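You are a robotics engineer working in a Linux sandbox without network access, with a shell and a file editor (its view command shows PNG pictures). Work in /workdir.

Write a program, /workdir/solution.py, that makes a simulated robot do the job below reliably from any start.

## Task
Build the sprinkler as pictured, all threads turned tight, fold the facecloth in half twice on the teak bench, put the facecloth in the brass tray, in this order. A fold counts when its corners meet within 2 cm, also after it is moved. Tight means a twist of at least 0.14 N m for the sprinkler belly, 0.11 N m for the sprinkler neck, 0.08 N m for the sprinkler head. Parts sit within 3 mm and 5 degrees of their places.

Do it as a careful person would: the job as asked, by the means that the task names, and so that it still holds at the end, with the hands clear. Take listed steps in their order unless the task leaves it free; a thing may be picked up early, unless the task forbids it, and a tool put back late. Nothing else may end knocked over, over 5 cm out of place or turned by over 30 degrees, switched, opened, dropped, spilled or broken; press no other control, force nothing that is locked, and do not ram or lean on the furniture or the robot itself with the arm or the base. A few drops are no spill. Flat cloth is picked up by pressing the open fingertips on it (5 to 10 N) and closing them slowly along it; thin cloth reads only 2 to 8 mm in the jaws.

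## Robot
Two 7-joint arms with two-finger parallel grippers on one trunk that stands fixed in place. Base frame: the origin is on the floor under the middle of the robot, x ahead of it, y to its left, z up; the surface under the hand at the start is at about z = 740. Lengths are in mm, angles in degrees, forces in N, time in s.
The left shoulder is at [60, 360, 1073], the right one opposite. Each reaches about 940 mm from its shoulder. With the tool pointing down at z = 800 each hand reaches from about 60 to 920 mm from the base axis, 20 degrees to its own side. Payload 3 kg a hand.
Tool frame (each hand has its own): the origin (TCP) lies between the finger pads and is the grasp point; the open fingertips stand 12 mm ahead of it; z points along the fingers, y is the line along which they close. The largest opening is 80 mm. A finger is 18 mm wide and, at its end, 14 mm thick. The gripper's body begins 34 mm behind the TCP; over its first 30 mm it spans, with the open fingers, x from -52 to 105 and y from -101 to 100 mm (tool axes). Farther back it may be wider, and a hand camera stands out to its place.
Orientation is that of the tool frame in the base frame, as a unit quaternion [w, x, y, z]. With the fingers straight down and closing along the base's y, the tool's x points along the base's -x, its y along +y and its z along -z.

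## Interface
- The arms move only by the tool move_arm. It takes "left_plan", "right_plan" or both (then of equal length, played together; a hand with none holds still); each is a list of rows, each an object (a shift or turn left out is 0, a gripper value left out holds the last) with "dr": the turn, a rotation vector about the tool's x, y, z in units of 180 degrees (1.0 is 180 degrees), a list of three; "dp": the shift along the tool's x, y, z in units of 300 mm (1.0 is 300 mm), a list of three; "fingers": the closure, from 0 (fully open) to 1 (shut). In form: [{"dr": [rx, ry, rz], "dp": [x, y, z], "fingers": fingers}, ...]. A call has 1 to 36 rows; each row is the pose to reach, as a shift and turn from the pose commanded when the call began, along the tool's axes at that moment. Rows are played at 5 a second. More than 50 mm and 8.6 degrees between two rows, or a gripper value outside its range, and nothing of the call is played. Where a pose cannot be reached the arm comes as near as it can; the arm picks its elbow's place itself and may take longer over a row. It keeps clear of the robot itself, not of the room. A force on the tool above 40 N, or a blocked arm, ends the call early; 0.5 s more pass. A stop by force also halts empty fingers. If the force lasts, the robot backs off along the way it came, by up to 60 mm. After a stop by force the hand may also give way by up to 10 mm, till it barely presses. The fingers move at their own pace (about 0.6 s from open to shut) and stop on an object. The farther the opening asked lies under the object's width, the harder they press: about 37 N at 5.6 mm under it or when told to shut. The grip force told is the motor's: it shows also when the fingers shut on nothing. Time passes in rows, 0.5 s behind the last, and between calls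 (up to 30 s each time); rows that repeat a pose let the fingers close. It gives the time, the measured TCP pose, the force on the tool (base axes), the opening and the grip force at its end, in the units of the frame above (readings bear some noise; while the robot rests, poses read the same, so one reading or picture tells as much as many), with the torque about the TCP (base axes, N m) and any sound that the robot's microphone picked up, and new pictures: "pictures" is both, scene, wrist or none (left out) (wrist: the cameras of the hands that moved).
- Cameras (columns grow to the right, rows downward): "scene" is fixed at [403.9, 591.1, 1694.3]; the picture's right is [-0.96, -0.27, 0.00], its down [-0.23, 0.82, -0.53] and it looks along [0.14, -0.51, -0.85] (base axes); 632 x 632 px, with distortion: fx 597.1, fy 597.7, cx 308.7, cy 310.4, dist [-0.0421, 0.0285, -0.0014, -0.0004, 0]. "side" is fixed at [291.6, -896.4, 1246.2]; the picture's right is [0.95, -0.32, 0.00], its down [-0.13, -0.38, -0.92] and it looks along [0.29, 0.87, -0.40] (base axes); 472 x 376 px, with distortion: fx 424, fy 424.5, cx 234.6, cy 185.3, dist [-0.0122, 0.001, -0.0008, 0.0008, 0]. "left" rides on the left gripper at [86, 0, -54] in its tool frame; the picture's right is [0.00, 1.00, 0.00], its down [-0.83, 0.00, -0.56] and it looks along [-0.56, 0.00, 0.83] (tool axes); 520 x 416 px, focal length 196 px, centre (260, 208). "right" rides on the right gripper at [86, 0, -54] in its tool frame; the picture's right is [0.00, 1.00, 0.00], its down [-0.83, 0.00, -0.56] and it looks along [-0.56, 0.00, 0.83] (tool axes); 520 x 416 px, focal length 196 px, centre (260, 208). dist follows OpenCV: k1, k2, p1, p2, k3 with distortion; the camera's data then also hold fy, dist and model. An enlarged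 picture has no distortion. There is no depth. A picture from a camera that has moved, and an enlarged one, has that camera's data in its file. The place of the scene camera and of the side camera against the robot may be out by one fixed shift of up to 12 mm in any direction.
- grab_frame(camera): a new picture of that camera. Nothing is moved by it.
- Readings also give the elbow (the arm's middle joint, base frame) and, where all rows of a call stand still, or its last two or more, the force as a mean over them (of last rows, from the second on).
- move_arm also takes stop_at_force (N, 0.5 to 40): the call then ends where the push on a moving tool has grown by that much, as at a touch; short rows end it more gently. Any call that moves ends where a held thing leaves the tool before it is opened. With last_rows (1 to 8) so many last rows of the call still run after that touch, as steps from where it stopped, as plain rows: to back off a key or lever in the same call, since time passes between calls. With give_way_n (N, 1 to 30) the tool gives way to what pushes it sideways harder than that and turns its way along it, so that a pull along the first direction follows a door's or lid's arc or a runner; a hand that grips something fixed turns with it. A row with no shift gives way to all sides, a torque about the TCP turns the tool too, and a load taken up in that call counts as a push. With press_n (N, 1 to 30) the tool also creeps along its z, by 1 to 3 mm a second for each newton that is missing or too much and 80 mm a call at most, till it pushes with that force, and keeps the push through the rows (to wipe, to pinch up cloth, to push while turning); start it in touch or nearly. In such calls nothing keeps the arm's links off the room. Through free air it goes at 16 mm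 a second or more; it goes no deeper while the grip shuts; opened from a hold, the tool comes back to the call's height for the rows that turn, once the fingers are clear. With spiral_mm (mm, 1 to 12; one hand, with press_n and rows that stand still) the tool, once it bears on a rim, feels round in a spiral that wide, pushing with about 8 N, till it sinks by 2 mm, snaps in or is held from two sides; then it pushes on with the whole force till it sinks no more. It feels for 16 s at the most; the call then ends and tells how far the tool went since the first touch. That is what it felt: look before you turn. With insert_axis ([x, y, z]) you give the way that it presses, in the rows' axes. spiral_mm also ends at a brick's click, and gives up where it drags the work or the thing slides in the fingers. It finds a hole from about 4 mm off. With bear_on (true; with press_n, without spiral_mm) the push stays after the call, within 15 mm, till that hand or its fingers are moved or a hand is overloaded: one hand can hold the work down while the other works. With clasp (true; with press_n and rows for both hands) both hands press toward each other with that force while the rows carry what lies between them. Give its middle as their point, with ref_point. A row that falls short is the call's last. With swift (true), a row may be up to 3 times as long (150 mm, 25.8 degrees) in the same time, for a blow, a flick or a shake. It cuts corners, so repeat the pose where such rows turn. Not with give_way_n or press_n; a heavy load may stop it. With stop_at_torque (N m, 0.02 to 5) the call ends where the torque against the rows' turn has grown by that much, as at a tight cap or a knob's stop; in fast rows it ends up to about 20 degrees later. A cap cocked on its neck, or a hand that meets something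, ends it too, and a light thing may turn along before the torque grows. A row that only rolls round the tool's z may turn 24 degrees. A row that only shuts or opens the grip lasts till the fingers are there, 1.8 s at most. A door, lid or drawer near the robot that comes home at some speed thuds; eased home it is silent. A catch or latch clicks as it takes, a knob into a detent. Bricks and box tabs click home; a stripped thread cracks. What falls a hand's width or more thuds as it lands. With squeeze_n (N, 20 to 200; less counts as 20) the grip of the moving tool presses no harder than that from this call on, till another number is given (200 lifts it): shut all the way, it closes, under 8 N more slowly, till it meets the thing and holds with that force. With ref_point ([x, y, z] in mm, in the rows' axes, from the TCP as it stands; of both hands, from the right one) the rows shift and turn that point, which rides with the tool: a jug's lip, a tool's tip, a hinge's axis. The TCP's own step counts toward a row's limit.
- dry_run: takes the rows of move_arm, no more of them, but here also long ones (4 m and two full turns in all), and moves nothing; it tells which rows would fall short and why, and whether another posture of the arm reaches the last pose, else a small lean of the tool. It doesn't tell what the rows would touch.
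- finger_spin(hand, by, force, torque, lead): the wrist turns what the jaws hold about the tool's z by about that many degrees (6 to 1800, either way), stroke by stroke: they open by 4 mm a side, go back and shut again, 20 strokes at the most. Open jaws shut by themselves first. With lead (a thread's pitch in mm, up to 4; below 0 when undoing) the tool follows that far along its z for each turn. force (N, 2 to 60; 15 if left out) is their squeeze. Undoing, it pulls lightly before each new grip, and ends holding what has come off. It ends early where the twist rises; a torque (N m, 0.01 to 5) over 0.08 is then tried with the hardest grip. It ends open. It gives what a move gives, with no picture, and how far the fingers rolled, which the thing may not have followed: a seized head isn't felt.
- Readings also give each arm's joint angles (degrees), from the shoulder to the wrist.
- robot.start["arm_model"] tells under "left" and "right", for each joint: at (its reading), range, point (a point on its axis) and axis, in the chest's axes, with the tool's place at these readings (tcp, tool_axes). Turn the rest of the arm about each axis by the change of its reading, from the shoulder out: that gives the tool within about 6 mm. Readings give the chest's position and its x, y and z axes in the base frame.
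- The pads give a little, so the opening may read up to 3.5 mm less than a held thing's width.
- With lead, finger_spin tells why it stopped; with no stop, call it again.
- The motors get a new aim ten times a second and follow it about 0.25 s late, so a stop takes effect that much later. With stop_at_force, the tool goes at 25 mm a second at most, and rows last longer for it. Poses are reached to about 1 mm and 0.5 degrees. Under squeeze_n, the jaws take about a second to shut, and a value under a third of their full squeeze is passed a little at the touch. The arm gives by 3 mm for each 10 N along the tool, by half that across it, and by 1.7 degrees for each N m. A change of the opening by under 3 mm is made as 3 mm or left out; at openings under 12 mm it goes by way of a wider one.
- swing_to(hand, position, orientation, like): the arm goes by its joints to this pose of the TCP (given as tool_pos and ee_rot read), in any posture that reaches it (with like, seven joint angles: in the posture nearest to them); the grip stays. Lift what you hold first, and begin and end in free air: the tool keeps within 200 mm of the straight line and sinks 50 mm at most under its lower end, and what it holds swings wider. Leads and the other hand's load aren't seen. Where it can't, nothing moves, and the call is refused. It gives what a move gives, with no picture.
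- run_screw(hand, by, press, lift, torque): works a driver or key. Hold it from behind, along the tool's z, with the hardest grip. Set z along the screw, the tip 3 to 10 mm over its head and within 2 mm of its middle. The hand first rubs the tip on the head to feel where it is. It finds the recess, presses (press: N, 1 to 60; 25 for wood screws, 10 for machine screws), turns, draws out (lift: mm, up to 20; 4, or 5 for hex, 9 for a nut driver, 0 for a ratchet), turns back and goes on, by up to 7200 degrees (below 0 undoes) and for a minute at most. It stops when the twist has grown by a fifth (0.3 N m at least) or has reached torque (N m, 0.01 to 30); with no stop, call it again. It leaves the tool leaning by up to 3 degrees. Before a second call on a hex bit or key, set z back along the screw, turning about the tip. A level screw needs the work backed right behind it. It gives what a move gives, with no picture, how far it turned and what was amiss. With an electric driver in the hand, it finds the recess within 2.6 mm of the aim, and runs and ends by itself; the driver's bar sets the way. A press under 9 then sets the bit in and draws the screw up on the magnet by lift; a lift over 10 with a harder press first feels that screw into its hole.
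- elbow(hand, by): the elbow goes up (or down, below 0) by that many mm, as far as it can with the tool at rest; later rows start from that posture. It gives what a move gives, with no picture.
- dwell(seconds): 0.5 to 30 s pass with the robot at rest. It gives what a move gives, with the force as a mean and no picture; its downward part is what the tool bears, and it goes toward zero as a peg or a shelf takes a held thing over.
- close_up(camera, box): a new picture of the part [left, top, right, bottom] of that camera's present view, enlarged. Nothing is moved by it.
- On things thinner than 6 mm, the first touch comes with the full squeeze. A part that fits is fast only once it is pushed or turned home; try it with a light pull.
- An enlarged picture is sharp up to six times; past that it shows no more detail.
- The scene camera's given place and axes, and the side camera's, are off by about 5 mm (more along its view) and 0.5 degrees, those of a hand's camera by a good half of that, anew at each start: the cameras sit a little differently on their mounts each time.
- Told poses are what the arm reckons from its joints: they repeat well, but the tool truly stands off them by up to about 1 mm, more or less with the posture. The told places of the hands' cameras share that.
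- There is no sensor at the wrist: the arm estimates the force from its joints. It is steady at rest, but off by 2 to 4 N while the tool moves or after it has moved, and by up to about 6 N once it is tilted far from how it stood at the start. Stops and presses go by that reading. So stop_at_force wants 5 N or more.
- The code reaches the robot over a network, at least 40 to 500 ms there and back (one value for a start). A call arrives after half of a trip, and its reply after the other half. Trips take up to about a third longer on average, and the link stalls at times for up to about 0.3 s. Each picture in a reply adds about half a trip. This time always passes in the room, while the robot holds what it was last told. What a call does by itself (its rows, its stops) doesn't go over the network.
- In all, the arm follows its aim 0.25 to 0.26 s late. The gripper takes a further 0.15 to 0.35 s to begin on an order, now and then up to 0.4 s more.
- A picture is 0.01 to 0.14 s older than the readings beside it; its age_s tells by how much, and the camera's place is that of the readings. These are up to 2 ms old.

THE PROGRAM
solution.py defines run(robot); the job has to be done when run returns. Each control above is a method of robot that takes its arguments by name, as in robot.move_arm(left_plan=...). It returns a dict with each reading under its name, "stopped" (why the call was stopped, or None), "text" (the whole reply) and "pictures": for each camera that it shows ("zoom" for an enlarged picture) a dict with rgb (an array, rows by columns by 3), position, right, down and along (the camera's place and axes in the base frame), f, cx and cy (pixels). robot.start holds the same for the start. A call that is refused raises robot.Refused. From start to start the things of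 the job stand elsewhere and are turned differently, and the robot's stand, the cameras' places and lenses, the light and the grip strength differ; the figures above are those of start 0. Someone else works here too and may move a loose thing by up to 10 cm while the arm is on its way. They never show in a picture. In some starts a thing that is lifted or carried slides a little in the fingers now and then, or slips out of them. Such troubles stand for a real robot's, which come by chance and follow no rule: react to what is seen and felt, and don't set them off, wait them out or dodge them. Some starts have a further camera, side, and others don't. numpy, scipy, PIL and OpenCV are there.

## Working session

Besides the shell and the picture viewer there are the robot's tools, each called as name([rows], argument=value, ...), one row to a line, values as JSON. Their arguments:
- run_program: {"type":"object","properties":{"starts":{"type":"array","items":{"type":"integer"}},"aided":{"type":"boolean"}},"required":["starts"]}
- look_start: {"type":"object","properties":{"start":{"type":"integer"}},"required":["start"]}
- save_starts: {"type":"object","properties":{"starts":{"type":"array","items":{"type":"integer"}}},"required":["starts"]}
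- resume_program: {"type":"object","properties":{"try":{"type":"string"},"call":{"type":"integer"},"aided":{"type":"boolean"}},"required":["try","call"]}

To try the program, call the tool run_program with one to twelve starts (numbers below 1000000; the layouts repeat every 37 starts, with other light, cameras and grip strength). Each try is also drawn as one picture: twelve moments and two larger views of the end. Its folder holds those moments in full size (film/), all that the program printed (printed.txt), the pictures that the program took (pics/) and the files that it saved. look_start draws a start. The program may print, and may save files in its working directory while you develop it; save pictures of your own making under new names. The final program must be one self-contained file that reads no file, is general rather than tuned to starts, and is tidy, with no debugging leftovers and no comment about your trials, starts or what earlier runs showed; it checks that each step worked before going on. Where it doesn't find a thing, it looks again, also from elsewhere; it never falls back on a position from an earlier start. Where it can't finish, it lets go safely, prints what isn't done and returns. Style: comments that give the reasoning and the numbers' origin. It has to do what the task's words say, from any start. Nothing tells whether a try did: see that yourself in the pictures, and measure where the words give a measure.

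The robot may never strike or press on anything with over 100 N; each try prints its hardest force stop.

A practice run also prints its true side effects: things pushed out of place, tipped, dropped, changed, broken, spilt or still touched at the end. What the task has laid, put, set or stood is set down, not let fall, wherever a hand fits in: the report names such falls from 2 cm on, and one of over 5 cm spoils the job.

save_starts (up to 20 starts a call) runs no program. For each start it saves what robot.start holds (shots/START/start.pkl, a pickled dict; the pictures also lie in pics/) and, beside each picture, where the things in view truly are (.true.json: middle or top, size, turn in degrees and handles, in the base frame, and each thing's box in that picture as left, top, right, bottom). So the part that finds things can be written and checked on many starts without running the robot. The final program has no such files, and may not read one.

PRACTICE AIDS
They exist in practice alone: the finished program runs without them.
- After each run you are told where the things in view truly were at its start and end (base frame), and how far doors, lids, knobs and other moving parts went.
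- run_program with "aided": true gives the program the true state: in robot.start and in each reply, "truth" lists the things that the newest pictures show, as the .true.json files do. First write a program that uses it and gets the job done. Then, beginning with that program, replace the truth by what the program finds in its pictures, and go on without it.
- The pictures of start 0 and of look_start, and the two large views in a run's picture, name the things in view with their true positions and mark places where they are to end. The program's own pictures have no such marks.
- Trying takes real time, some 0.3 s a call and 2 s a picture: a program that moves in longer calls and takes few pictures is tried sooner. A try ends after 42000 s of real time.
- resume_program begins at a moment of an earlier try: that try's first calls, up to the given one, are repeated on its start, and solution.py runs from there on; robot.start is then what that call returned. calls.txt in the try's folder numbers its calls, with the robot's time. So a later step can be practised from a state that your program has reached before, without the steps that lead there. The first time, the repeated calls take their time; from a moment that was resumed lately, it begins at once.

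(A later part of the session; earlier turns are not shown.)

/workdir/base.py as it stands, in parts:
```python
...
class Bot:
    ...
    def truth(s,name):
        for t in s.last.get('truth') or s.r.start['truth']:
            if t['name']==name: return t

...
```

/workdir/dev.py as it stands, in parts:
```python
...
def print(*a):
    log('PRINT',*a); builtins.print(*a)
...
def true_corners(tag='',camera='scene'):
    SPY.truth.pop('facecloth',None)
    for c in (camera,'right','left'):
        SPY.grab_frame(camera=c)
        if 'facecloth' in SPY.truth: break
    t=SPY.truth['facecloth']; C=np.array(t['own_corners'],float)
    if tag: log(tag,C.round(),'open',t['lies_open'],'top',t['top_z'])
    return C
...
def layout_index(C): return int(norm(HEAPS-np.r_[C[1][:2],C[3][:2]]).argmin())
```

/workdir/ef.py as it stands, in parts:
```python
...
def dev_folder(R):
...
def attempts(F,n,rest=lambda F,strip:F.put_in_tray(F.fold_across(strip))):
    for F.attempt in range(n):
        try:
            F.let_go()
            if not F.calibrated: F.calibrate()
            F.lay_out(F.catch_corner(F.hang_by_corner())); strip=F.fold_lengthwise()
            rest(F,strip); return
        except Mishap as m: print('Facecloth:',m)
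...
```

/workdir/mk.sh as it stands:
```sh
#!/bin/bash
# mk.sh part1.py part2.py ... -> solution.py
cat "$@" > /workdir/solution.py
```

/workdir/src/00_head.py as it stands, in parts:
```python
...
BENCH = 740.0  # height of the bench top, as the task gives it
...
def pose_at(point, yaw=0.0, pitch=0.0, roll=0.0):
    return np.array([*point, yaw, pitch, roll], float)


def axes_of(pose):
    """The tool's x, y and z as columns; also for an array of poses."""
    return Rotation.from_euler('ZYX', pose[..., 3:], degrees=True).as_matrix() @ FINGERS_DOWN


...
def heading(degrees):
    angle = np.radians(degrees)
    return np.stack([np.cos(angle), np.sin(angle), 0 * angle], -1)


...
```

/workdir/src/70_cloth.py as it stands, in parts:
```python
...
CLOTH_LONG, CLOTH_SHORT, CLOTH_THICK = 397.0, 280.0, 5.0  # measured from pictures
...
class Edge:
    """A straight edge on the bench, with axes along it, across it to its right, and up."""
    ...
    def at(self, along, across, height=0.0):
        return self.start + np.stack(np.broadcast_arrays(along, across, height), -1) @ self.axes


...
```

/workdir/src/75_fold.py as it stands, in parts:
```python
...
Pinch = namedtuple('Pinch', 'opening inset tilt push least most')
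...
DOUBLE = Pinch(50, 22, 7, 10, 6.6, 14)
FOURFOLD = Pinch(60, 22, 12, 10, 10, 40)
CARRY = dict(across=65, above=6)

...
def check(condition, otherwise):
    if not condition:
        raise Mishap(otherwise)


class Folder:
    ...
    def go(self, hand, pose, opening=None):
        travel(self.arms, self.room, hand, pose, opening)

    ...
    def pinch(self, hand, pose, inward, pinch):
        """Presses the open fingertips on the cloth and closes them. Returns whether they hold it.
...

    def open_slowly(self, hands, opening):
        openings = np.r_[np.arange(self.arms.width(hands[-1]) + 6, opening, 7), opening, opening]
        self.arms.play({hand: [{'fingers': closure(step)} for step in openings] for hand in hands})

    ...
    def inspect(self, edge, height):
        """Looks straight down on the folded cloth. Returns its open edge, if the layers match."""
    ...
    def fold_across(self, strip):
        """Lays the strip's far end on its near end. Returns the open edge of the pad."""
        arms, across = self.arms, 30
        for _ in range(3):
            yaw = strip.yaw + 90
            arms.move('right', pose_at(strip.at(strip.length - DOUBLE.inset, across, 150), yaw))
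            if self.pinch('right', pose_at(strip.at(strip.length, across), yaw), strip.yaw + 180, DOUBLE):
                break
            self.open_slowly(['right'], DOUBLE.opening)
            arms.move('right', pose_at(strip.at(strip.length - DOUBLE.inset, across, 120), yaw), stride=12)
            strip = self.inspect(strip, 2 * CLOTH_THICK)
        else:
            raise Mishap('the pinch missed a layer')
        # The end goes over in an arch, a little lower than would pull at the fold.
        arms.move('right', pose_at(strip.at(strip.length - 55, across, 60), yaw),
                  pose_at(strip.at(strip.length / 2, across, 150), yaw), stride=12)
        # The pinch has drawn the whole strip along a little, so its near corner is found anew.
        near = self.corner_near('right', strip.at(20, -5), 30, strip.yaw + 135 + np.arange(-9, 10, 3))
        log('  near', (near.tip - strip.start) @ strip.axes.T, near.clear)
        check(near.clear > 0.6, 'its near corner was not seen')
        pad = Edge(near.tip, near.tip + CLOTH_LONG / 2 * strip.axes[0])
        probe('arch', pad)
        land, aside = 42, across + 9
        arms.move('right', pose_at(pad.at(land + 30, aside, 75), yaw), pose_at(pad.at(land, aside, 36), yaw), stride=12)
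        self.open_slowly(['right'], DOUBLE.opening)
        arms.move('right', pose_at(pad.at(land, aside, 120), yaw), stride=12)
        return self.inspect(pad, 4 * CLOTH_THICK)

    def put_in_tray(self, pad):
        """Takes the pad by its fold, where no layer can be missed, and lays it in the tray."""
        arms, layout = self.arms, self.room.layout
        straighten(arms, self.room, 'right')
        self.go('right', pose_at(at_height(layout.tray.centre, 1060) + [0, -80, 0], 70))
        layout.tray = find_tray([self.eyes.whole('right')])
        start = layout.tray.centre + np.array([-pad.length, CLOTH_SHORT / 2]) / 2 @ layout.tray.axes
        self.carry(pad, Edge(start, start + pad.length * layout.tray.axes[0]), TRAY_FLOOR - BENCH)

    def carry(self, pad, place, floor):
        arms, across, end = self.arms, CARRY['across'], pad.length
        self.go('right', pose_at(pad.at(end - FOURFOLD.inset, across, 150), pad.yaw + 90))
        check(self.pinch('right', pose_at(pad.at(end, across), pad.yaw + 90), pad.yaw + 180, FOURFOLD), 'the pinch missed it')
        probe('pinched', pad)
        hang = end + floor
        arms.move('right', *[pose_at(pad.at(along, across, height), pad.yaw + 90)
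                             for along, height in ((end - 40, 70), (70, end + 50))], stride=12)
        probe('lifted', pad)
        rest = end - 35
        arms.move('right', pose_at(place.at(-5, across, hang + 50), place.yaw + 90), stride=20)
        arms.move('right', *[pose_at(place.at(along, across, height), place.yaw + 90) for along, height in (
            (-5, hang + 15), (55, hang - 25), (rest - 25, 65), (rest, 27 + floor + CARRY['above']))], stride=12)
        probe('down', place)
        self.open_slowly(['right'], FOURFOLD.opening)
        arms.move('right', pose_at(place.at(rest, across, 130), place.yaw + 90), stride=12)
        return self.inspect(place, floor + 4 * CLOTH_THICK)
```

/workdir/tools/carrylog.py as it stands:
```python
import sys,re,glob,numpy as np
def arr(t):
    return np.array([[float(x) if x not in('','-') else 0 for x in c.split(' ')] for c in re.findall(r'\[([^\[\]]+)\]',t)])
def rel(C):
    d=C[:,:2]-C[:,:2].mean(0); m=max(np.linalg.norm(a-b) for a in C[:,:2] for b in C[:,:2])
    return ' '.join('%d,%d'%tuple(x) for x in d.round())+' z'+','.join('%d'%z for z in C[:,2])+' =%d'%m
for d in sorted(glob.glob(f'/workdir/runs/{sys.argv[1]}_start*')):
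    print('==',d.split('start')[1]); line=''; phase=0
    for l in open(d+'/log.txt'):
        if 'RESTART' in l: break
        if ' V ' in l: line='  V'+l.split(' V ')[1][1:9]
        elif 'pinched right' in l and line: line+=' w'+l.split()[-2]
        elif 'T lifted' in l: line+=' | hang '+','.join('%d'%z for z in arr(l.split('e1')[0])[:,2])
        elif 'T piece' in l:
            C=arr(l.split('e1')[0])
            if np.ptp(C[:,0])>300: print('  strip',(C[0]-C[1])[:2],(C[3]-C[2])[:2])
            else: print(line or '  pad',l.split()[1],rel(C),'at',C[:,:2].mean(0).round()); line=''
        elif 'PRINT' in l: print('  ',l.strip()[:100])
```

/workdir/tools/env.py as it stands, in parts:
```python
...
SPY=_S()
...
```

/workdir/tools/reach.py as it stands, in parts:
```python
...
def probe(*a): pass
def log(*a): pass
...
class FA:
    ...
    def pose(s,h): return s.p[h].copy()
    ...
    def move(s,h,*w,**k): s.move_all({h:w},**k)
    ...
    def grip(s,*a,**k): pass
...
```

```bash
cd /workdir && python - <<'EOF'
s=open('src/75_fold.py').read()
def sub(a,b,cnt=1):
    global s
    assert s.count(a)>=1,a
    s=s.replace(a,b,cnt)
sub("land, aside = 42, across + 9","land, aside = 50, across + 7")
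sub("CARRY = dict(across=65, above=6)","CARRY = dict(across=40, down=[(25, 65, 0), (0, 33, 0)], press=0)")
sub("FOURFOLD = Pinch(60, 22, 12, 10, 10, 40)","FOURFOLD = Pinch(60, 27, 12, 10, 14, 30)")
sub("""    def open_slowly(self, hands, opening):""","""    def open_slowly(self, hands, opening, **options):""")
sub("""for step in openings] for hand in hands})""","""for step in openings] for hand in hands}, **options)""")
i=s.index("    def carry(self")
s=s[:i]+'''    def carry(self, pad, place, floor):
        arms, across = self.arms, CARRY['across']
        self.go('right', pose_at(pad.at(pad.length / 2, across, 200), pad.yaw + 90))
        check(self.pinch('right', pose_at(pad.at(0, across), pad.yaw + 90), pad.yaw, FOURFOLD), 'the pinch missed a layer')
        hang = CLOTH_LONG / 2 - FOURFOLD.inset - FOURFOLD.opening / 2 + 35
        arms.move('right', *[pose_at(pad.at(along, across, height), pad.yaw + 90)
                             for along, height in ((FOURFOLD.inset + 15, 70), (FOURFOLD.inset + hang - 50, hang + 60))], stride=12)
        probe('lifted', pad)
        end = CLOTH_LONG / 2
        inset = end - hang + 15
        arms.move('right', *[pose_at(place.at(along, across, height), place.yaw + 90) for along, height in (
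            (end + 10, hang + 60), (end + 10, hang + 15), (end - 50, hang - 25))], stride=20)
        arms.move('right', *[pose_at(place.at(inset + along, across, floor + height), place.yaw + 90, 0, roll)
                             for along, height, roll in CARRY['down']], stride=12)
        probe('down', place)
        if CARRY['press']:
            arms.grip(['right'], 0, press_n=CARRY['press'])
            log('  set down', arms.pose('right')[2] - BENCH)
        self.open_slowly(['right'], FOURFOLD.opening)
        arms.move('right', pose_at(place.at(inset, across, 130), place.yaw + 90), stride=12)
        return self.inspect(Edge(place.start, place.at(end, 0)), floor + 4 * CLOTH_THICK)
'''
sub("Takes the pad by its fold, where no layer can be missed, and lays it in the tray.","Takes the pad by its open end, which keeps the corners together, and lays it in the tray.")
open('src/75_fold.py','w').write(s)
EOF
cat > e10.py <<'EOF'
STARTS=[28,9,10,11,23,35,25,3,24,5,4,16]
P0=Pinch(60,27,12,10,3,45)
# inward = pad.yaw, hand yaw = pad.yaw+90: tool y points against inward, so roll>0 raises the outer finger
TR=[('A',P0,[(25,65,0),(0,33,0)],0),
    ('B',P0,[(10,70,0),(-12,50,0),(8,29,0)],0),
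    ('C',P0,[(25,70,10),(0,42,22)],0),
    ('D',Pinch(46,20,14,10,3,45),[(25,65,0),(0,33,0)],0),
    ('E',P0,[(10,70,0),(-12,50,0),(8,27,0)],5),
    ('F',Pinch(76,35,10,10,3,45),[(10,70,0),(-12,50,0),(8,29,0)],0)]
def spread():
    C=np.array(SPY.truth['facecloth']['own_corners'],float); return spatial.distance.pdist(C[:,:2]).max()
@guarded
def run(R):
    i=STARTS.index(layout_index(true_corners())); st=dict(k=i)
    def rest(F,strip):
        global FOURFOLD
        pad=F.fold_across(strip); home=pad
        for k in range(5):
            if spread()>25: return
            name,FOURFOLD,CARRY['down'],CARRY['press']=TR[st['k']%6]; st['k']+=1; log('V',name)
            try: pad=F.carry(pad,Edge(home.at(15,0),home.at(200,0)),0)
            except Mishap as m: print('carry:',m); return
    F=dev_folder(R); attempts(F,4,rest)
    log('AGAIN'); attempts(F,6,rest)
EOF
python - <<'EOF'
exec(open('/workdir/tools/env.py').read())
p=pose_at([0,0,0],70,0,20); a=axes_of(p); print('z axis along pad',a[:,2]@heading(-20),'y',a[:,1]@heading(-20),a[2,1])
EOF
./mk.sh src/*.py dev.py ef.py e10.py && timeout 500 python tools/reach.py 180 4,10,23,28,9 2>&1 | cut -c1-260
```

```text
z axis along pad -0.34202014332566866 y -0.9396926207859083 0.34202014332566866
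4 {'arms': (49, 'lay_tail', 351, -341, 974, 698, -467, 974), 'FAIL right': (-636, 'lift', 590, 360, 1093, 480, -423, 1316)}
10 {}
23 {}
28 {'arms': (47, 'lay_tail', 436, -341, 960, 783, -468, 960)}
9 {}
```

run_program(starts=[28,9,10,11,23,35,25,3,24,5,4,16], aided=true)

```text
start 28: the program ran to its end; ended at 867 s after 326 calls; force stops 0; side effects: face towel is still touched; picture: runs/037_start28/film.png
truly, at the start (base frame, mm): sprinkler foot middle [608.0, 149.0, 769.0], turned -88.0 degrees; sieve thimble middle [441.0, 326.0, 752.0], turned 93.0 degrees; petal collar middle [500.0, 202.0, 755.0], turned 129.0 degrees; sprinkler belly middle [706.0, 241.0, 776.0], turned -84.0 degrees; sprinkler neck middle [602.0, 255.0, 761.0], turned 78.0 degrees; sprinkler head middle [527.0, 62.0, 753.0], turned 100.0 degrees; facecloth middle [663.0, -466.0, 762.0], its own corners [[642.0, -361.0, 770.0], [731.0, -375.0, 743.0], [721.0, -416.0, 749.0], [546.0, -491.0, 748.0]], 26% lying open; teak bench top [783.0, 78.0, 740.0], turned -90.0 degrees; towel tray top [603.0, -103.0, 744.0], turned -104.0 degrees; sprinkler board middle [586.0, 211.0, 745.0], turned -88.0 degrees; brass tray middle [603.0, -103.0, 749.0], turned -104.0 degrees; sprinkler leaflet middle [904.0, 132.0, 873.0], turned -94.0 degrees
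truly, at the end (base frame, mm): sprinkler foot middle [608.0, 149.0, 769.0], turned -88.0 degrees; sieve thimble middle [441.0, 326.0, 752.0], turned 93.0 degrees; petal collar middle [500.0, 202.0, 755.0], turned 129.0 degrees; sprinkler belly middle [706.0, 241.0, 776.0], turned -84.0 degrees; sprinkler neck middle [602.0, 255.0, 761.0], turned 78.0 degrees; sprinkler head middle [527.0, 62.0, 753.0], turned 100.0 degrees; facecloth middle [675.0, -392.0, 785.0], its own corners [[789.0, -451.0, 953.0], [864.0, -339.0, 744.0], [486.0, -259.0, 743.0], [556.0, -432.0, 743.0]], 57% lying open; teak bench top [783.0, 78.0, 740.0], turned -90.0 degrees; towel tray top [603.0, -103.0, 744.0], turned -104.0 degrees; brass tray middle [603.0, -103.0, 749.0], turned -104.0 degrees
Facecloth: the pinch missed it
Facecloth: stopped in row 4 (right hand): the held thing left the tool; the commanded pose is now the measured one
Facecloth: it did not hang by one corner
Facecloth: it did not hang by one corner
Facecloth: a pose was out of reach
Facecloth: a pose was out of reach

start 9: the program ran to its end; ended at 414 s after 180 calls; force stops 0; side effects: face towel is still touched; picture: runs/037_start9/film.png
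truly, at the start (base frame, mm): sprinkler foot middle [577.0, 184.0, 769.0], turned -15.0 degrees; sieve thimble middle [527.0, 280.0, 762.0], turned -18.0 degrees; petal collar middle [434.0, 223.0, 752.0], turned 155.0 degrees; sprinkler belly middle [697.0, 212.0, 776.0], turned -81.0 degrees; sprinkler neck middle [696.0, 153.0, 761.0], turned -38.0 degrees; sprinkler head middle [427.0, 300.0, 753.0], turned -108.0 degrees; facecloth middle [730.0, -378.0, 760.0], its own corners [[729.0, -265.0, 765.0], [814.0, -305.0, 743.0], [790.0, -355.0, 748.0], [614.0, -367.0, 748.0]], 28% lying open; teak bench top [783.0, 78.0, 740.0], turned -90.0 degrees; towel tray top [619.0, -31.0, 744.0], turned -90.0 degrees; sprinkler board middle [588.0, 207.0, 745.0], turned -90.0 degrees; brass tray middle [619.0, -31.0, 749.0], turned -90.0 degrees; sprinkler leaflet middle [941.0, 63.0, 873.0], turned -105.0 degrees
truly, at the end (base frame, mm): sprinkler foot middle [577.0, 184.0, 769.0], turned -15.0 degrees; sieve thimble middle [527.0, 280.0, 762.0], turned -18.0 degrees; petal collar middle [434.0, 223.0, 752.0], turned 155.0 degrees; sprinkler belly middle [697.0, 212.0, 776.0], turned -81.0 degrees; sprinkler neck middle [696.0, 153.0, 761.0], turned -38.0 degrees; sprinkler head middle [427.0, 300.0, 753.0], turned -108.0 degrees; facecloth middle [562.0, -408.0, 1153.0], its own corners [[617.0, -422.0, 1258.0], [565.0, -458.0, 1047.0], [609.0, -396.0, 1037.0], [543.0, -467.0, 1068.0]], 13% lying open; teak bench top [783.0, 78.0, 740.0], turned -90.0 degrees; towel tray top [619.0, -31.0, 744.0], turned -90.0 degrees; sprinkler board middle [588.0, 207.0, 745.0], turned -90.0 degrees
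Facecloth: stopped in row 17 (left hand): the held thing left the tool; the commanded pose is now the measured one
Facecloth: it did not hang by one corner
Facecloth: the pinch missed it
Facecloth: the pinch missed it
Facecloth: there was no clear way
Facecloth: there was no clear way
Facecloth: there was no clear way
Facecloth: there was no clear way
Facecloth: there was no clear way
Facecloth: there was no clear way

start 10: the program ran to its end; ended at 520 s after 205 calls; force stops 0; side effects: none; picture: runs/037_start10/film.png
truly, at the start (base frame, mm): sprinkler foot middle [508.0, 195.0, 769.0], turned -90.0 degrees; sieve thimble middle [374.0, 358.0, 762.0], turned 14.0 degrees; petal collar middle [423.0, 178.0, 755.0], turned 12.0 degrees; sprinkler belly middle [605.0, 258.0, 776.0], turned 52.0 degrees; sprinkler neck middle [510.0, 294.0, 761.0], turned -36.0 degrees; sprinkler head middle [374.0, 280.0, 763.0], turned -147.0 degrees; facecloth middle [660.0, -343.0, 761.0], its own corners [[595.0, -261.0, 769.0], [679.0, -233.0, 743.0], [692.0, -277.0, 746.0], [563.0, -405.0, 745.0]], 27% lying open; teak bench top [683.0, 128.0, 740.0], turned -90.0 degrees; towel tray top [525.0, -38.0, 744.0], turned -89.0 degrees; sprinkler board middle [488.0, 257.0, 745.0], turned -90.0 degrees; brass tray middle [525.0, -38.0, 749.0], turned -89.0 degrees; sprinkler leaflet middle [797.0, 40.0, 873.0], turned -95.0 degrees
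truly, at the end (base frame, mm): sprinkler foot middle [508.0, 195.0, 769.0], turned -90.0 degrees; sieve thimble middle [374.0, 358.0, 762.0], turned 14.0 degrees; petal collar middle [423.0, 178.0, 755.0], turned 12.0 degrees; sprinkler belly middle [605.0, 258.0, 776.0], turned 52.0 degrees; sprinkler neck middle [510.0, 294.0, 761.0], turned -36.0 degrees; sprinkler head middle [374.0, 280.0, 763.0], turned -147.0 degrees; facecloth middle [633.0, -366.0, 761.0], its own corners [[556.0, -397.0, 763.0], [667.0, -318.0, 765.0], [491.0, -393.0, 743.0], [549.0, -364.0, 743.0]], 23% lying open; teak bench top [683.0, 128.0, 740.0], turned -90.0 degrees; towel tray top [525.0, -38.0, 744.0], turned -89.0 degrees; brass tray middle [525.0, -38.0, 749.0], turned -89.0 degrees; sprinkler board middle [488.0, 257.0, 745.0], turned -90.0 degrees
Facecloth: the pinch missed it
Facecloth: stopped in row 7 (right hand): the held thing left the tool; the commanded pose is now the measured one
Facecloth: it did not hang by one corner
Facecloth: the pinch missed it
Facecloth: the pinch missed it
Facecloth: stopped in row 3 (right hand): the held thing left the tool; the commanded pose is now the measured one

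start 11: the program ran to its end; ended at 651 s after 285 calls; force stops 0; side effects: face towel is still touched; picture: runs/037_start11/film.png
truly, at the start (base frame, mm): sprinkler foot middle [416.0, 247.0, 769.0], turned 89.0 degrees; sieve thimble middle [275.0, 377.0, 749.0], turned 77.0 degrees; petal collar middle [345.0, 300.0, 755.0], turned 78.0 degrees; sprinkler belly middle [560.0, 372.0, 776.0], turned 62.0 degrees; sprinkler neck middle [486.0, 349.0, 761.0], turned 49.0 degrees; sprinkler head middle [248.0, 256.0, 753.0], turned -29.0 degrees; facecloth middle [504.0, -325.0, 761.0], its own corners [[499.0, -218.0, 770.0], [587.0, -252.0, 743.0], [562.0, -296.0, 749.0], [380.0, -331.0, 747.0]], 26% lying open; teak bench top [633.0, 178.0, 740.0], turned -90.0 degrees; towel tray top [452.0, -3.0, 744.0], turned -86.0 degrees; sprinkler board middle [438.0, 307.0, 745.0], turned -90.0 degrees; sprinkler leaflet middle [791.0, 184.0, 873.0], turned -91.0 degrees; brass tray middle [452.0, -3.0, 749.0], turned -86.0 degrees
truly, at the end (base frame, mm): sprinkler foot middle [416.0, 247.0, 769.0], turned 89.0 degrees; sieve thimble middle [275.0, 377.0, 749.0], turned 77.0 degrees; petal collar middle [345.0, 300.0, 755.0], turned 78.0 degrees; sprinkler belly middle [560.0, 372.0, 776.0], turned 62.0 degrees; sprinkler neck middle [486.0, 349.0, 761.0], turned 49.0 degrees; sprinkler head middle [248.0, 256.0, 753.0], turned -29.0 degrees; facecloth middle [571.0, -308.0, 754.0], its own corners [[466.0, -332.0, 743.0], [379.0, -301.0, 743.0], [739.0, -280.0, 748.0], [697.0, -292.0, 747.0]], 34% lying open; teak bench top [633.0, 178.0, 740.0], turned -90.0 degrees; towel tray top [452.0, -3.0, 744.0], turned -86.0 degrees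; brass tray middle [452.0, -3.0, 749.0], turned -86.0 degrees; sprinkler leaflet middle [791.0, 184.0, 873.0], turned -91.0 degrees; sprinkler board middle [438.0, 307.0, 745.0], turned -90.0 degrees; hand wheel middle [808.0, -62.0, 457.0], turned -90.0 degrees; spindle board middle [818.0, -12.0, 469.0], turned -90.0 degrees
Facecloth: stopped in row 17 (right hand): the held thing left the tool; the commanded pose is now the measured one
Facecloth: the left hand did not catch the corner alone
Facecloth: the left hand did not catch the corner alone
Facecloth: no corner stood out to be caught
Facecloth: no corner lay clear
Facecloth: the pinch missed it

start 23: the program ran to its end; ended at 640 s after 323 calls; force stops 0; side effects: face towel is still touched; picture: runs/037_start23/film.png
truly, at the start (base frame, mm): sprinkler foot middle [429.0, 280.0, 769.0], turned 86.0 degrees; sieve thimble middle [283.0, 267.0, 749.0], turned -78.0 degrees; petal collar middle [375.0, 349.0, 755.0], turned -92.0 degrees; sprinkler belly middle [530.0, 311.0, 776.0], turned -92.0 degrees; sprinkler neck middle [407.0, 398.0, 761.0], turned -53.0 degrees; sprinkler head middle [310.0, 507.0, 753.0], turned -9.0 degrees; facecloth middle [564.0, -273.0, 761.0], its own corners [[520.0, -177.0, 775.0], [616.0, -169.0, 743.0], [592.0, -229.0, 766.0], [452.0, -315.0, 747.0]], 29% lying open; teak bench top [633.0, 228.0, 740.0], turned -90.0 degrees; towel tray top [411.0, 95.0, 744.0], turned -89.0 degrees; sprinkler board middle [445.0, 356.0, 745.0], turned -89.0 degrees; brass tray middle [411.0, 95.0, 749.0], turned -89.0 degrees; sprinkler leaflet middle [757.0, 225.0, 873.0], turned -90.0 degrees
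truly, at the end (base frame, mm): sprinkler foot middle [429.0, 280.0, 769.0], turned 86.0 degrees; sieve thimble middle [283.0, 267.0, 749.0], turned -78.0 degrees; petal collar middle [375.0, 349.0, 755.0], turned -92.0 degrees; sprinkler belly middle [530.0, 311.0, 776.0], turned -92.0 degrees; sprinkler neck middle [407.0, 398.0, 761.0], turned -53.0 degrees; sprinkler head middle [310.0, 507.0, 753.0], turned -9.0 degrees; facecloth middle [612.0, -259.0, 757.0], its own corners [[598.0, -320.0, 743.0], [640.0, -224.0, 813.0], [564.0, -167.0, 743.0], [445.0, -268.0, 755.0]], 29% lying open; teak bench top [633.0, 228.0, 740.0], turned -90.0 degrees; towel tray top [411.0, 95.0, 744.0], turned -89.0 degrees; sprinkler leaflet middle [757.0, 225.0, 873.0], turned -90.0 degrees; brass tray middle [411.0, 95.0, 749.0], turned -89.0 degrees; sprinkler board middle [445.0, 356.0, 745.0], turned -89.0 degrees
Facecloth: the left hand did not catch the corner alone
Facecloth: the left hand did not catch the corner alone
Facecloth: no corner stood out to be caught
Facecloth: it did not hang by one corner
Facecloth: the pinch missed it
Facecloth: the pinch missed it

start 35: the program ran to its end; ended at 837 s after 363 calls; force stops 0; side effects: face towel is still touched; picture: runs/037_start35/film.png
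truly, at the start (base frame, mm): sprinkler foot middle [517.0, 328.0, 769.0], turned 78.0 degrees; sieve thimble middle [376.0, 404.0, 749.0], turned -92.0 degrees; petal collar middle [401.0, 474.0, 751.0], turned 124.0 degrees; sprinkler belly middle [641.0, 440.0, 776.0], turned 64.0 degrees; sprinkler neck middle [656.0, 350.0, 761.0], turned 32.0 degrees; sprinkler head middle [542.0, 511.0, 753.0], turned -156.0 degrees; facecloth middle [706.0, -310.0, 762.0], its own corners [[689.0, -210.0, 770.0], [774.0, -217.0, 743.0], [768.0, -267.0, 745.0], [584.0, -333.0, 749.0]], 27% lying open; teak bench top [733.0, 228.0, 740.0], turned -90.0 degrees; towel tray top [529.0, 85.0, 744.0], turned -83.0 degrees; sprinkler board middle [538.0, 357.0, 745.0], turned -90.0 degrees; brass tray middle [529.0, 85.0, 749.0], turned -83.0 degrees; sprinkler leaflet middle [846.0, 201.0, 873.0], turned -85.0 degrees
truly, at the end (base frame, mm): sprinkler foot middle [517.0, 328.0, 769.0], turned 78.0 degrees; petal collar middle [401.0, 474.0, 751.0], turned 124.0 degrees; sprinkler belly middle [641.0, 440.0, 776.0], turned 64.0 degrees; sprinkler neck middle [656.0, 350.0, 761.0], turned 32.0 degrees; sprinkler head middle [542.0, 511.0, 753.0], turned -156.0 degrees; facecloth middle [536.0, -253.0, 1112.0], its own corners [[524.0, -260.0, 956.0], [562.0, -267.0, 885.0], [588.0, -299.0, 1142.0], [504.0, -276.0, 1281.0]], 13% lying open; teak bench top [733.0, 228.0, 740.0], turned -90.0 degrees; towel tray top [529.0, 85.0, 744.0], turned -83.0 degrees; brass tray middle [529.0, 85.0, 749.0], turned -83.0 degrees
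Facecloth: the pinch missed it
Facecloth: no corner stood out to be caught
Facecloth: its edge did not come to lie straight
Facecloth: no corner stood out to be caught
Facecloth: no corner lay clear
Facecloth: the left hand did not catch the corner alone

start 25: the program ran to its end; ended at 886 s after 466 calls; force stops 0; side effects: face towel is still touched; picture: runs/037_start25/film.png
truly, at the start (base frame, mm): sprinkler foot middle [484.0, 198.0, 769.0], turned -126.0 degrees; sieve thimble middle [329.0, 326.0, 762.0], turned -64.0 degrees; petal collar middle [319.0, 159.0, 755.0], turned 60.0 degrees; sprinkler belly middle [508.0, 325.0, 786.0], turned -86.0 degrees; sprinkler neck middle [432.0, 328.0, 761.0], turned -98.0 degrees; sprinkler head middle [343.0, 236.0, 763.0], turned -142.0 degrees; facecloth middle [603.0, -352.0, 760.0], its own corners [[580.0, -253.0, 772.0], [670.0, -261.0, 743.0], [661.0, -296.0, 749.0], [484.0, -370.0, 751.0]], 28% lying open; teak bench top [633.0, 128.0, 740.0], turned -90.0 degrees; towel tray top [448.0, -40.0, 744.0], turned -74.0 degrees; sprinkler leaflet middle [780.0, 196.0, 873.0], turned -76.0 degrees; sprinkler board middle [412.0, 263.0, 745.0], turned -86.0 degrees; brass tray middle [448.0, -40.0, 749.0], turned -74.0 degrees
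truly, at the end (base frame, mm): sprinkler foot middle [484.0, 198.0, 769.0], turned -126.0 degrees; sieve thimble middle [329.0, 326.0, 762.0], turned -64.0 degrees; petal collar middle [319.0, 159.0, 755.0], turned 60.0 degrees; sprinkler belly middle [508.0, 325.0, 786.0], turned -86.0 degrees; sprinkler neck middle [432.0, 328.0, 761.0], turned -98.0 degrees; sprinkler head middle [343.0, 236.0, 763.0], turned -142.0 degrees; facecloth middle [450.0, -344.0, 795.0], its own corners [[430.0, -277.0, 832.0], [432.0, -272.0, 842.0], [430.0, -271.0, 850.0], [433.0, -276.0, 886.0]], 19% lying open; teak bench top [633.0, 128.0, 740.0], turned -90.0 degrees; towel tray top [448.0, -40.0, 744.0], turned -74.0 degrees; brass tray middle [448.0, -40.0, 749.0], turned -74.0 degrees; sprinkler leaflet middle [780.0, 196.0, 873.0], turned -76.0 degrees; sprinkler board middle [412.0, 263.0, 745.0], turned -86.0 degrees
Facecloth: the left hand did not catch the corner alone
Facecloth: the left hand did not catch the corner alone
Facecloth: the left hand did not catch the corner alone
Facecloth: the left hand did not catch the corner alone
carry: a pose was out of reach

start 3: the program ran to its end; ended at 680 s after 282 calls; force stops 0; side effects: none; picture: runs/037_start3/film.png
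truly, at the start (base frame, mm): sprinkler foot middle [574.0, 222.0, 769.0], turned 83.0 degrees; sieve thimble middle [436.0, 353.0, 762.0], turned -24.0 degrees; petal collar middle [395.0, 175.0, 751.0], turned -55.0 degrees; sprinkler belly middle [660.0, 301.0, 776.0], turned -102.0 degrees; sprinkler neck middle [514.0, 320.0, 761.0], turned -154.0 degrees; sprinkler head middle [405.0, 266.0, 763.0], turned -143.0 degrees; facecloth middle [720.0, -393.0, 761.0], its own corners [[650.0, -307.0, 765.0], [737.0, -280.0, 743.0], [749.0, -327.0, 748.0], [624.0, -464.0, 745.0]], 27% lying open; teak bench top [733.0, 128.0, 740.0], turned -90.0 degrees; towel tray top [544.0, -35.0, 744.0], turned -72.0 degrees; sprinkler board middle [550.0, 270.0, 745.0], turned -89.0 degrees; brass tray middle [544.0, -35.0, 749.0], turned -72.0 degrees; sprinkler leaflet middle [862.0, 198.0, 873.0], turned -86.0 degrees
truly, at the end (base frame, mm): sprinkler foot middle [574.0, 222.0, 769.0], turned 83.0 degrees; sieve thimble middle [436.0, 353.0, 762.0], turned -24.0 degrees; petal collar middle [395.0, 175.0, 751.0], turned -55.0 degrees; sprinkler belly middle [660.0, 301.0, 776.0], turned -102.0 degrees; sprinkler neck middle [514.0, 320.0, 761.0], turned -154.0 degrees; sprinkler head middle [405.0, 266.0, 763.0], turned -143.0 degrees; facecloth middle [613.0, -353.0, 760.0], its own corners [[444.0, -299.0, 746.0], [645.0, -376.0, 743.0], [709.0, -412.0, 745.0], [656.0, -339.0, 743.0]], 31% lying open; teak bench top [733.0, 128.0, 740.0], turned -90.0 degrees; towel tray top [544.0, -35.0, 744.0], turned -72.0 degrees; brass tray middle [544.0, -35.0, 749.0], turned -72.0 degrees; sprinkler board middle [550.0, 270.0, 745.0], turned -89.0 degrees; sprinkler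 leaflet middle [862.0, 198.0, 873.0], turned -86.0 degrees
Facecloth: the left hand did not catch the corner alone
Facecloth: no corner stood out to be caught
Facecloth: it did not hang by one corner
Facecloth: stopped in row 3 (right hand): the held thing left the tool; the commanded pose is now the measured one
Facecloth: the pinch missed it
Facecloth: stopped in row 4 (right hand): the held thing left the tool; the commanded pose is now the measured one
Facecloth: the cloth was not seen
Facecloth: the cloth was not seen
Facecloth: stopped in row 3 (right hand): the held thing left the tool; the commanded pose is now the measured one
Facecloth: stopped in row 3 (right hand): the held thing left the tool; the commanded pose is now the measured one

start 24: the program ran to its end; ended at 568 s after 266 calls; force stops 0; side effects: none; picture: runs/037_start24/film.png
truly, at the start (base frame, mm): sprinkler foot middle [603.0, 161.0, 769.0], turned -86.0 degrees; sieve thimble middle [473.0, 315.0, 762.0], turned 81.0 degrees; petal collar middle [520.0, 194.0, 755.0], turned -91.0 degrees; sprinkler belly middle [699.0, 233.0, 776.0], turned 47.0 degrees; sprinkler neck middle [575.0, 251.0, 761.0], turned 111.0 degrees; sprinkler head middle [452.0, 208.0, 763.0], turned 163.0 degrees; facecloth middle [718.0, -418.0, 760.0], its own corners [[652.0, -339.0, 772.0], [733.0, -302.0, 743.0], [764.0, -351.0, 743.0], [622.0, -501.0, 749.0]], 29% lying open; teak bench top [783.0, 78.0, 740.0], turned -90.0 degrees; towel tray top [585.0, -97.0, 744.0], turned -110.0 degrees; sprinkler board middle [579.0, 222.0, 745.0], turned -86.0 degrees; sprinkler leaflet middle [929.0, 87.0, 873.0], turned -89.0 degrees; brass tray middle [585.0, -97.0, 749.0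], turned -110.0 degrees
truly, at the end (base frame, mm): sprinkler foot middle [603.0, 161.0, 769.0], turned -86.0 degrees; sieve thimble middle [473.0, 315.0, 762.0], turned 81.0 degrees; petal collar middle [520.0, 194.0, 755.0], turned -91.0 degrees; sprinkler belly middle [699.0, 233.0, 776.0], turned 47.0 degrees; sprinkler neck middle [575.0, 251.0, 761.0], turned 111.0 degrees; sprinkler head middle [452.0, 208.0, 763.0], turned 163.0 degrees; facecloth middle [697.0, -402.0, 756.0], its own corners [[519.0, -407.0, 745.0], [712.0, -350.0, 743.0], [766.0, -446.0, 775.0], [749.0, -467.0, 743.0]], 34% lying open; teak bench top [783.0, 78.0, 740.0], turned -90.0 degrees; towel tray top [585.0, -97.0, 744.0], turned -110.0 degrees; brass tray middle [585.0, -97.0, 749.0], turned -110.0 degrees; sprinkler board middle [579.0, 222.0, 745.0], turned -86.0 degrees
Facecloth: no corner stood out to be caught
Facecloth: stopped in row 4 (right hand): the held thing left the tool; the commanded pose is now the measured one
Facecloth: stopped in row 3 (right hand): the held thing left the tool; the commanded pose is now the measured one
Facecloth: the pinch missed it
Facecloth: the pinch missed it
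Facecloth: the left hand did not catch the corner alone
Facecloth: stopped in row 3 (right hand): the held thing left the tool; the commanded pose is now the measured one
Facecloth: the pinch missed it
Facecloth: the pinch missed it
Facecloth: stopped in row 3 (right hand): the held thing left the tool; the commanded pose is now the measured one

start 5: the program ran to its end; ended at 641 s after 294 calls; force stops 0; side effects: none; picture: runs/037_start5/film.png
truly, at the start (base frame, mm): sprinkler foot middle [505.0, 362.0, 769.0], turned -36.0 degrees; sieve thimble middle [390.0, 397.0, 762.0], turned -58.0 degrees; petal collar middle [365.0, 320.0, 755.0], turned 34.0 degrees; sprinkler belly middle [569.0, 269.0, 776.0], turned 14.0 degrees; sprinkler neck middle [384.0, 253.0, 761.0], turned 13.0 degrees; sprinkler head middle [302.0, 299.0, 763.0], turned -170.0 degrees; facecloth middle [597.0, -373.0, 760.0], its own corners [[558.0, -281.0, 775.0], [651.0, -269.0, 743.0], [641.0, -330.0, 765.0], [481.0, -411.0, 747.0]], 30% lying open; teak bench top [633.0, 178.0, 740.0], turned -90.0 degrees; towel tray top [452.0, 57.0, 744.0], turned -87.0 degrees; sprinkler leaflet middle [764.0, 133.0, 873.0], turned -81.0 degrees; sprinkler board middle [438.0, 307.0, 745.0], turned -90.0 degrees; brass tray middle [452.0, 57.0, 749.0], turned -87.0 degrees
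truly, at the end (base frame, mm): sprinkler foot middle [505.0, 362.0, 769.0], turned -36.0 degrees; sieve thimble middle [390.0, 397.0, 762.0], turned -58.0 degrees; petal collar middle [365.0, 320.0, 755.0], turned 34.0 degrees; sprinkler belly middle [569.0, 269.0, 776.0], turned 14.0 degrees; sprinkler neck middle [384.0, 253.0, 761.0], turned 13.0 degrees; sprinkler head middle [302.0, 299.0, 763.0], turned -170.0 degrees; facecloth middle [531.0, -319.0, 749.0], its own corners [[375.0, -264.0, 748.0], [376.0, -197.0, 743.0], [697.0, -245.0, 743.0], [654.0, -459.0, 743.0]], 63% lying open; teak bench top [633.0, 178.0, 740.0], turned -90.0 degrees; towel tray top [452.0, 57.0, 744.0], turned -87.0 degrees; brass tray middle [452.0, 57.0, 749.0], turned -87.0 degrees
Facecloth: the pinch missed it
Facecloth: its edge did not come to lie straight
Facecloth: stopped in row 16 (right hand): the held thing left the tool; the commanded pose is now the measured one
Facecloth: its edge did not come to lie straight
Facecloth: a pose was out of reach
Facecloth: a pose was out of reach

start 4: the program ran to its end; ended at 797 s after 368 calls; force stops 0; side effects: face towel is still touched; picture: runs/037_start4/film.png
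truly, at the start (base frame, mm): sprinkler foot middle [492.0, 117.0, 769.0], turned -73.0 degrees; sieve thimble middle [352.0, 147.0, 752.0], turned -178.0 degrees; petal collar middle [316.0, 86.0, 745.0], turned -83.0 degrees; sprinkler belly middle [499.0, 199.0, 776.0], turned -107.0 degrees; sprinkler neck middle [566.0, 136.0, 761.0], turned 146.0 degrees; sprinkler head middle [383.0, 317.0, 755.0], turned 179.0 degrees; facecloth middle [583.0, -523.0, 760.0], its own corners [[561.0, -424.0, 773.0], [649.0, -425.0, 743.0], [645.0, -484.0, 747.0], [464.0, -555.0, 746.0]], 29% lying open; teak bench top [683.0, 28.0, 740.0], turned -90.0 degrees; towel tray top [462.0, -83.0, 744.0], turned -91.0 degrees; sprinkler board middle [509.0, 153.0, 745.0], turned -89.0 degrees; brass tray middle [462.0, -83.0, 749.0], turned -91.0 degrees; sprinkler leaflet middle [817.0, 83.0, 873.0], turned -84.0 degrees
truly, at the end (base frame, mm): sprinkler foot middle [492.0, 117.0, 769.0], turned -73.0 degrees; sieve thimble middle [352.0, 147.0, 752.0], turned -178.0 degrees; petal collar middle [316.0, 86.0, 745.0], turned -83.0 degrees; sprinkler belly middle [499.0, 199.0, 776.0], turned -107.0 degrees; sprinkler neck middle [566.0, 136.0, 761.0], turned 146.0 degrees; sprinkler head middle [383.0, 317.0, 755.0], turned 179.0 degrees; facecloth middle [483.0, -459.0, 1085.0], its own corners [[492.0, -423.0, 957.0], [500.0, -506.0, 862.0], [498.0, -489.0, 1078.0], [491.0, -455.0, 1313.0]], 13% lying open; teak bench top [683.0, 28.0, 740.0], turned -90.0 degrees; towel tray top [462.0, -83.0, 744.0], turned -91.0 degrees; brass tray middle [462.0, -83.0, 749.0], turned -91.0 degrees
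Facecloth: the pinch missed it
Facecloth: no corner stood out to be caught
Facecloth: no corner stood out to be caught
Facecloth: the pinch missed it
Facecloth: a pose was out of reach
Facecloth: the left hand did not catch the corner alone

start 16: the program ran to its end; ended at 612 s after 260 calls; force stops 0; side effects: none; picture: runs/037_start16/film.png
truly, at the start (base frame, mm): sprinkler foot middle [445.0, 194.0, 769.0], turned -90.0 degrees; sieve thimble middle [354.0, 310.0, 762.0], turned -123.0 degrees; petal collar middle [349.0, 164.0, 755.0], turned -148.0 degrees; sprinkler belly middle [471.0, 320.0, 776.0], turned 66.0 degrees; sprinkler neck middle [515.0, 213.0, 765.0], turned -154.0 degrees; sprinkler head middle [278.0, 408.0, 753.0], turned 52.0 degrees; facecloth middle [566.0, -425.0, 760.0], its own corners [[510.0, -325.0, 763.0], [603.0, -316.0, 743.0], [597.0, -358.0, 751.0], [468.0, -459.0, 743.0]], 28% lying open; teak bench top [633.0, 128.0, 740.0], turned -90.0 degrees; towel tray top [457.0, -3.0, 744.0], turned -95.0 degrees; sprinkler leaflet middle [772.0, 159.0, 873.0], turned -100.0 degrees; brass tray middle [457.0, -3.0, 749.0], turned -95.0 degrees; sprinkler board middle [424.0, 256.0, 745.0], turned -90.0 degrees
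truly, at the end (base frame, mm): sprinkler foot middle [445.0, 194.0, 769.0], turned -90.0 degrees; sieve thimble middle [354.0, 310.0, 762.0], turned -123.0 degrees; petal collar middle [349.0, 164.0, 755.0], turned -148.0 degrees; sprinkler belly middle [471.0, 320.0, 776.0], turned 66.0 degrees; sprinkler neck middle [515.0, 213.0, 765.0], turned -154.0 degrees; sprinkler head middle [278.0, 408.0, 753.0], turned 52.0 degrees; facecloth middle [645.0, -365.0, 757.0], its own corners [[610.0, -361.0, 766.0], [712.0, -449.0, 748.0], [489.0, -417.0, 743.0], [484.0, -350.0, 743.0]], 33% lying open; teak bench top [633.0, 128.0, 740.0], turned -90.0 degrees; towel tray top [457.0, -3.0, 744.0], turned -95.0 degrees; brass tray middle [457.0, -3.0, 749.0], turned -95.0 degrees; sprinkler leaflet middle [772.0, 159.0, 873.0], turned -100.0 degrees; sprinkler board middle [424.0, 256.0, 745.0], turned -90.0 degrees
Facecloth: the left hand did not catch the corner alone
Facecloth: no corner lay clear
Facecloth: the pinch missed it
Facecloth: it did not hang by one corner
Facecloth: the pinch missed it
Facecloth: stopped in row 3 (right hand): the held thing left the tool; the commanded pose is now the measured one
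```

```bash
cd /workdir && python tools/carrylog.py 037 | grep -v "PRINT Facecloth" | sed 's/ at .*//' | cut -c1-130
```

```text
== 10
  strip [-9.  4.] [31. 17.]
  pad #99 0,-11 12,-8 -20,1 7,19 z42,45,3,8 =33
== 11
  strip [-7.  3.] [-6.  2.]
  pad #92 -3,-6 4,4 3,1 -3,0 z15,27,3,8 =12
  V
 w11 | hang 247,268,40,234 #108 -52,0 -42,6 146,-18 -54,13 z14,29,5,3 =202
== 16
  strip [-14.  -6.] [-5.  4.]
  pad #90 -4,3 8,10 0,-8 -4,-4 z16,30,3,7 =19
  V
 w15.4 | hang 207,246,181,193 #106 -9,4 -11,9 14,-8 5,-4 z23,44,3,4 =30
== 23
  strip [-12. -11.] [-5. -1.]
  pad #112 -4,0 6,9 0,-4 -2,-5 z14,26,3,8 =15
  V
 w16.8 | hang 227,245,217,224 #129 -7,3 16,-3 -1,-2 -9,3 z14,21,3,7 =25
== 24
== 25
  strip [-15.  -7.] [-4.  4.]
  pad #93 -1,-4 2,8 2,-4 -2,-2 z14,28,3,8 =12
  V
 w14.9 | hang 222,222,27,204 #109 -29,-26 -29,-17 81,57 -24,-13 z22,32,3,3 =137
  strip [4. 1.] [  9. -18.]
  pad #457 4,4 0,-2 -6,-4 2,2 z3,7,16,29 =12
   886 #466 PRINT carry: a pose was out of reach
== 28
  strip [-10.   4.] [-5.  4.]
  pad #90 -6,-4 2,6 6,0 -2,-1 z17,28,3,8 =12
  V
 w15.2 | hang 226,264,214,222 #106 -5,-4 -1,3 8,1 -2,0 z12,27,3,4 =13
  V
 w16.1 | hang 223,259,214,218 #123 -6,-2 13,-5 0,3 -7,3 z13,23,3,6 =21
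  V
 w17.5 | hang 224,263,217,216 #139 -9,-2 18,1 -1,-1 -9,2 z13,25,3,5 =27
== 3
== 35
  strip [-12.   2.] [-6.  7.]
  pad #90 -2,-5 2,6 2,-2 -2,1 z14,29,3,7 =11
  V
 w15.1 | hang 210,235,204,203 #106 -2,-3 0,3 5,-3 -4,2 z14,21,3,6 =10
  V
 w14.4 | hang 219,226,211,210 #122 -4,-8 -2,2 8,0 -2,6 z15,28,3,3 =14
  V
 w16.3 | hang 234,264,221,219 #138 -4,0 14,-5 0,-6 -10,12 z11,27,3,3 =29
== 4
  strip [-11.   5.] [-4.  1.]
  pad #90 0,-4 4,4 0,0 -2,-1 z15,27,3,9 =8
  V
 w10.4 | hang 230,237,27,205 #107 -33,-28 -28,-31 101,63 -40,-5 z7,16,3,3 =161
== 5
  strip [-10.   6.] [-3.  5.]
  pad #109 -7,-6 0,2 7,2 0,2 z14,28,3,9 =16
  V
 w9.2 | hang 244,268,49,228 #125 -56,6 -45,6 148,-26 -48,15 z6,23,4,3 =206
== 9
```

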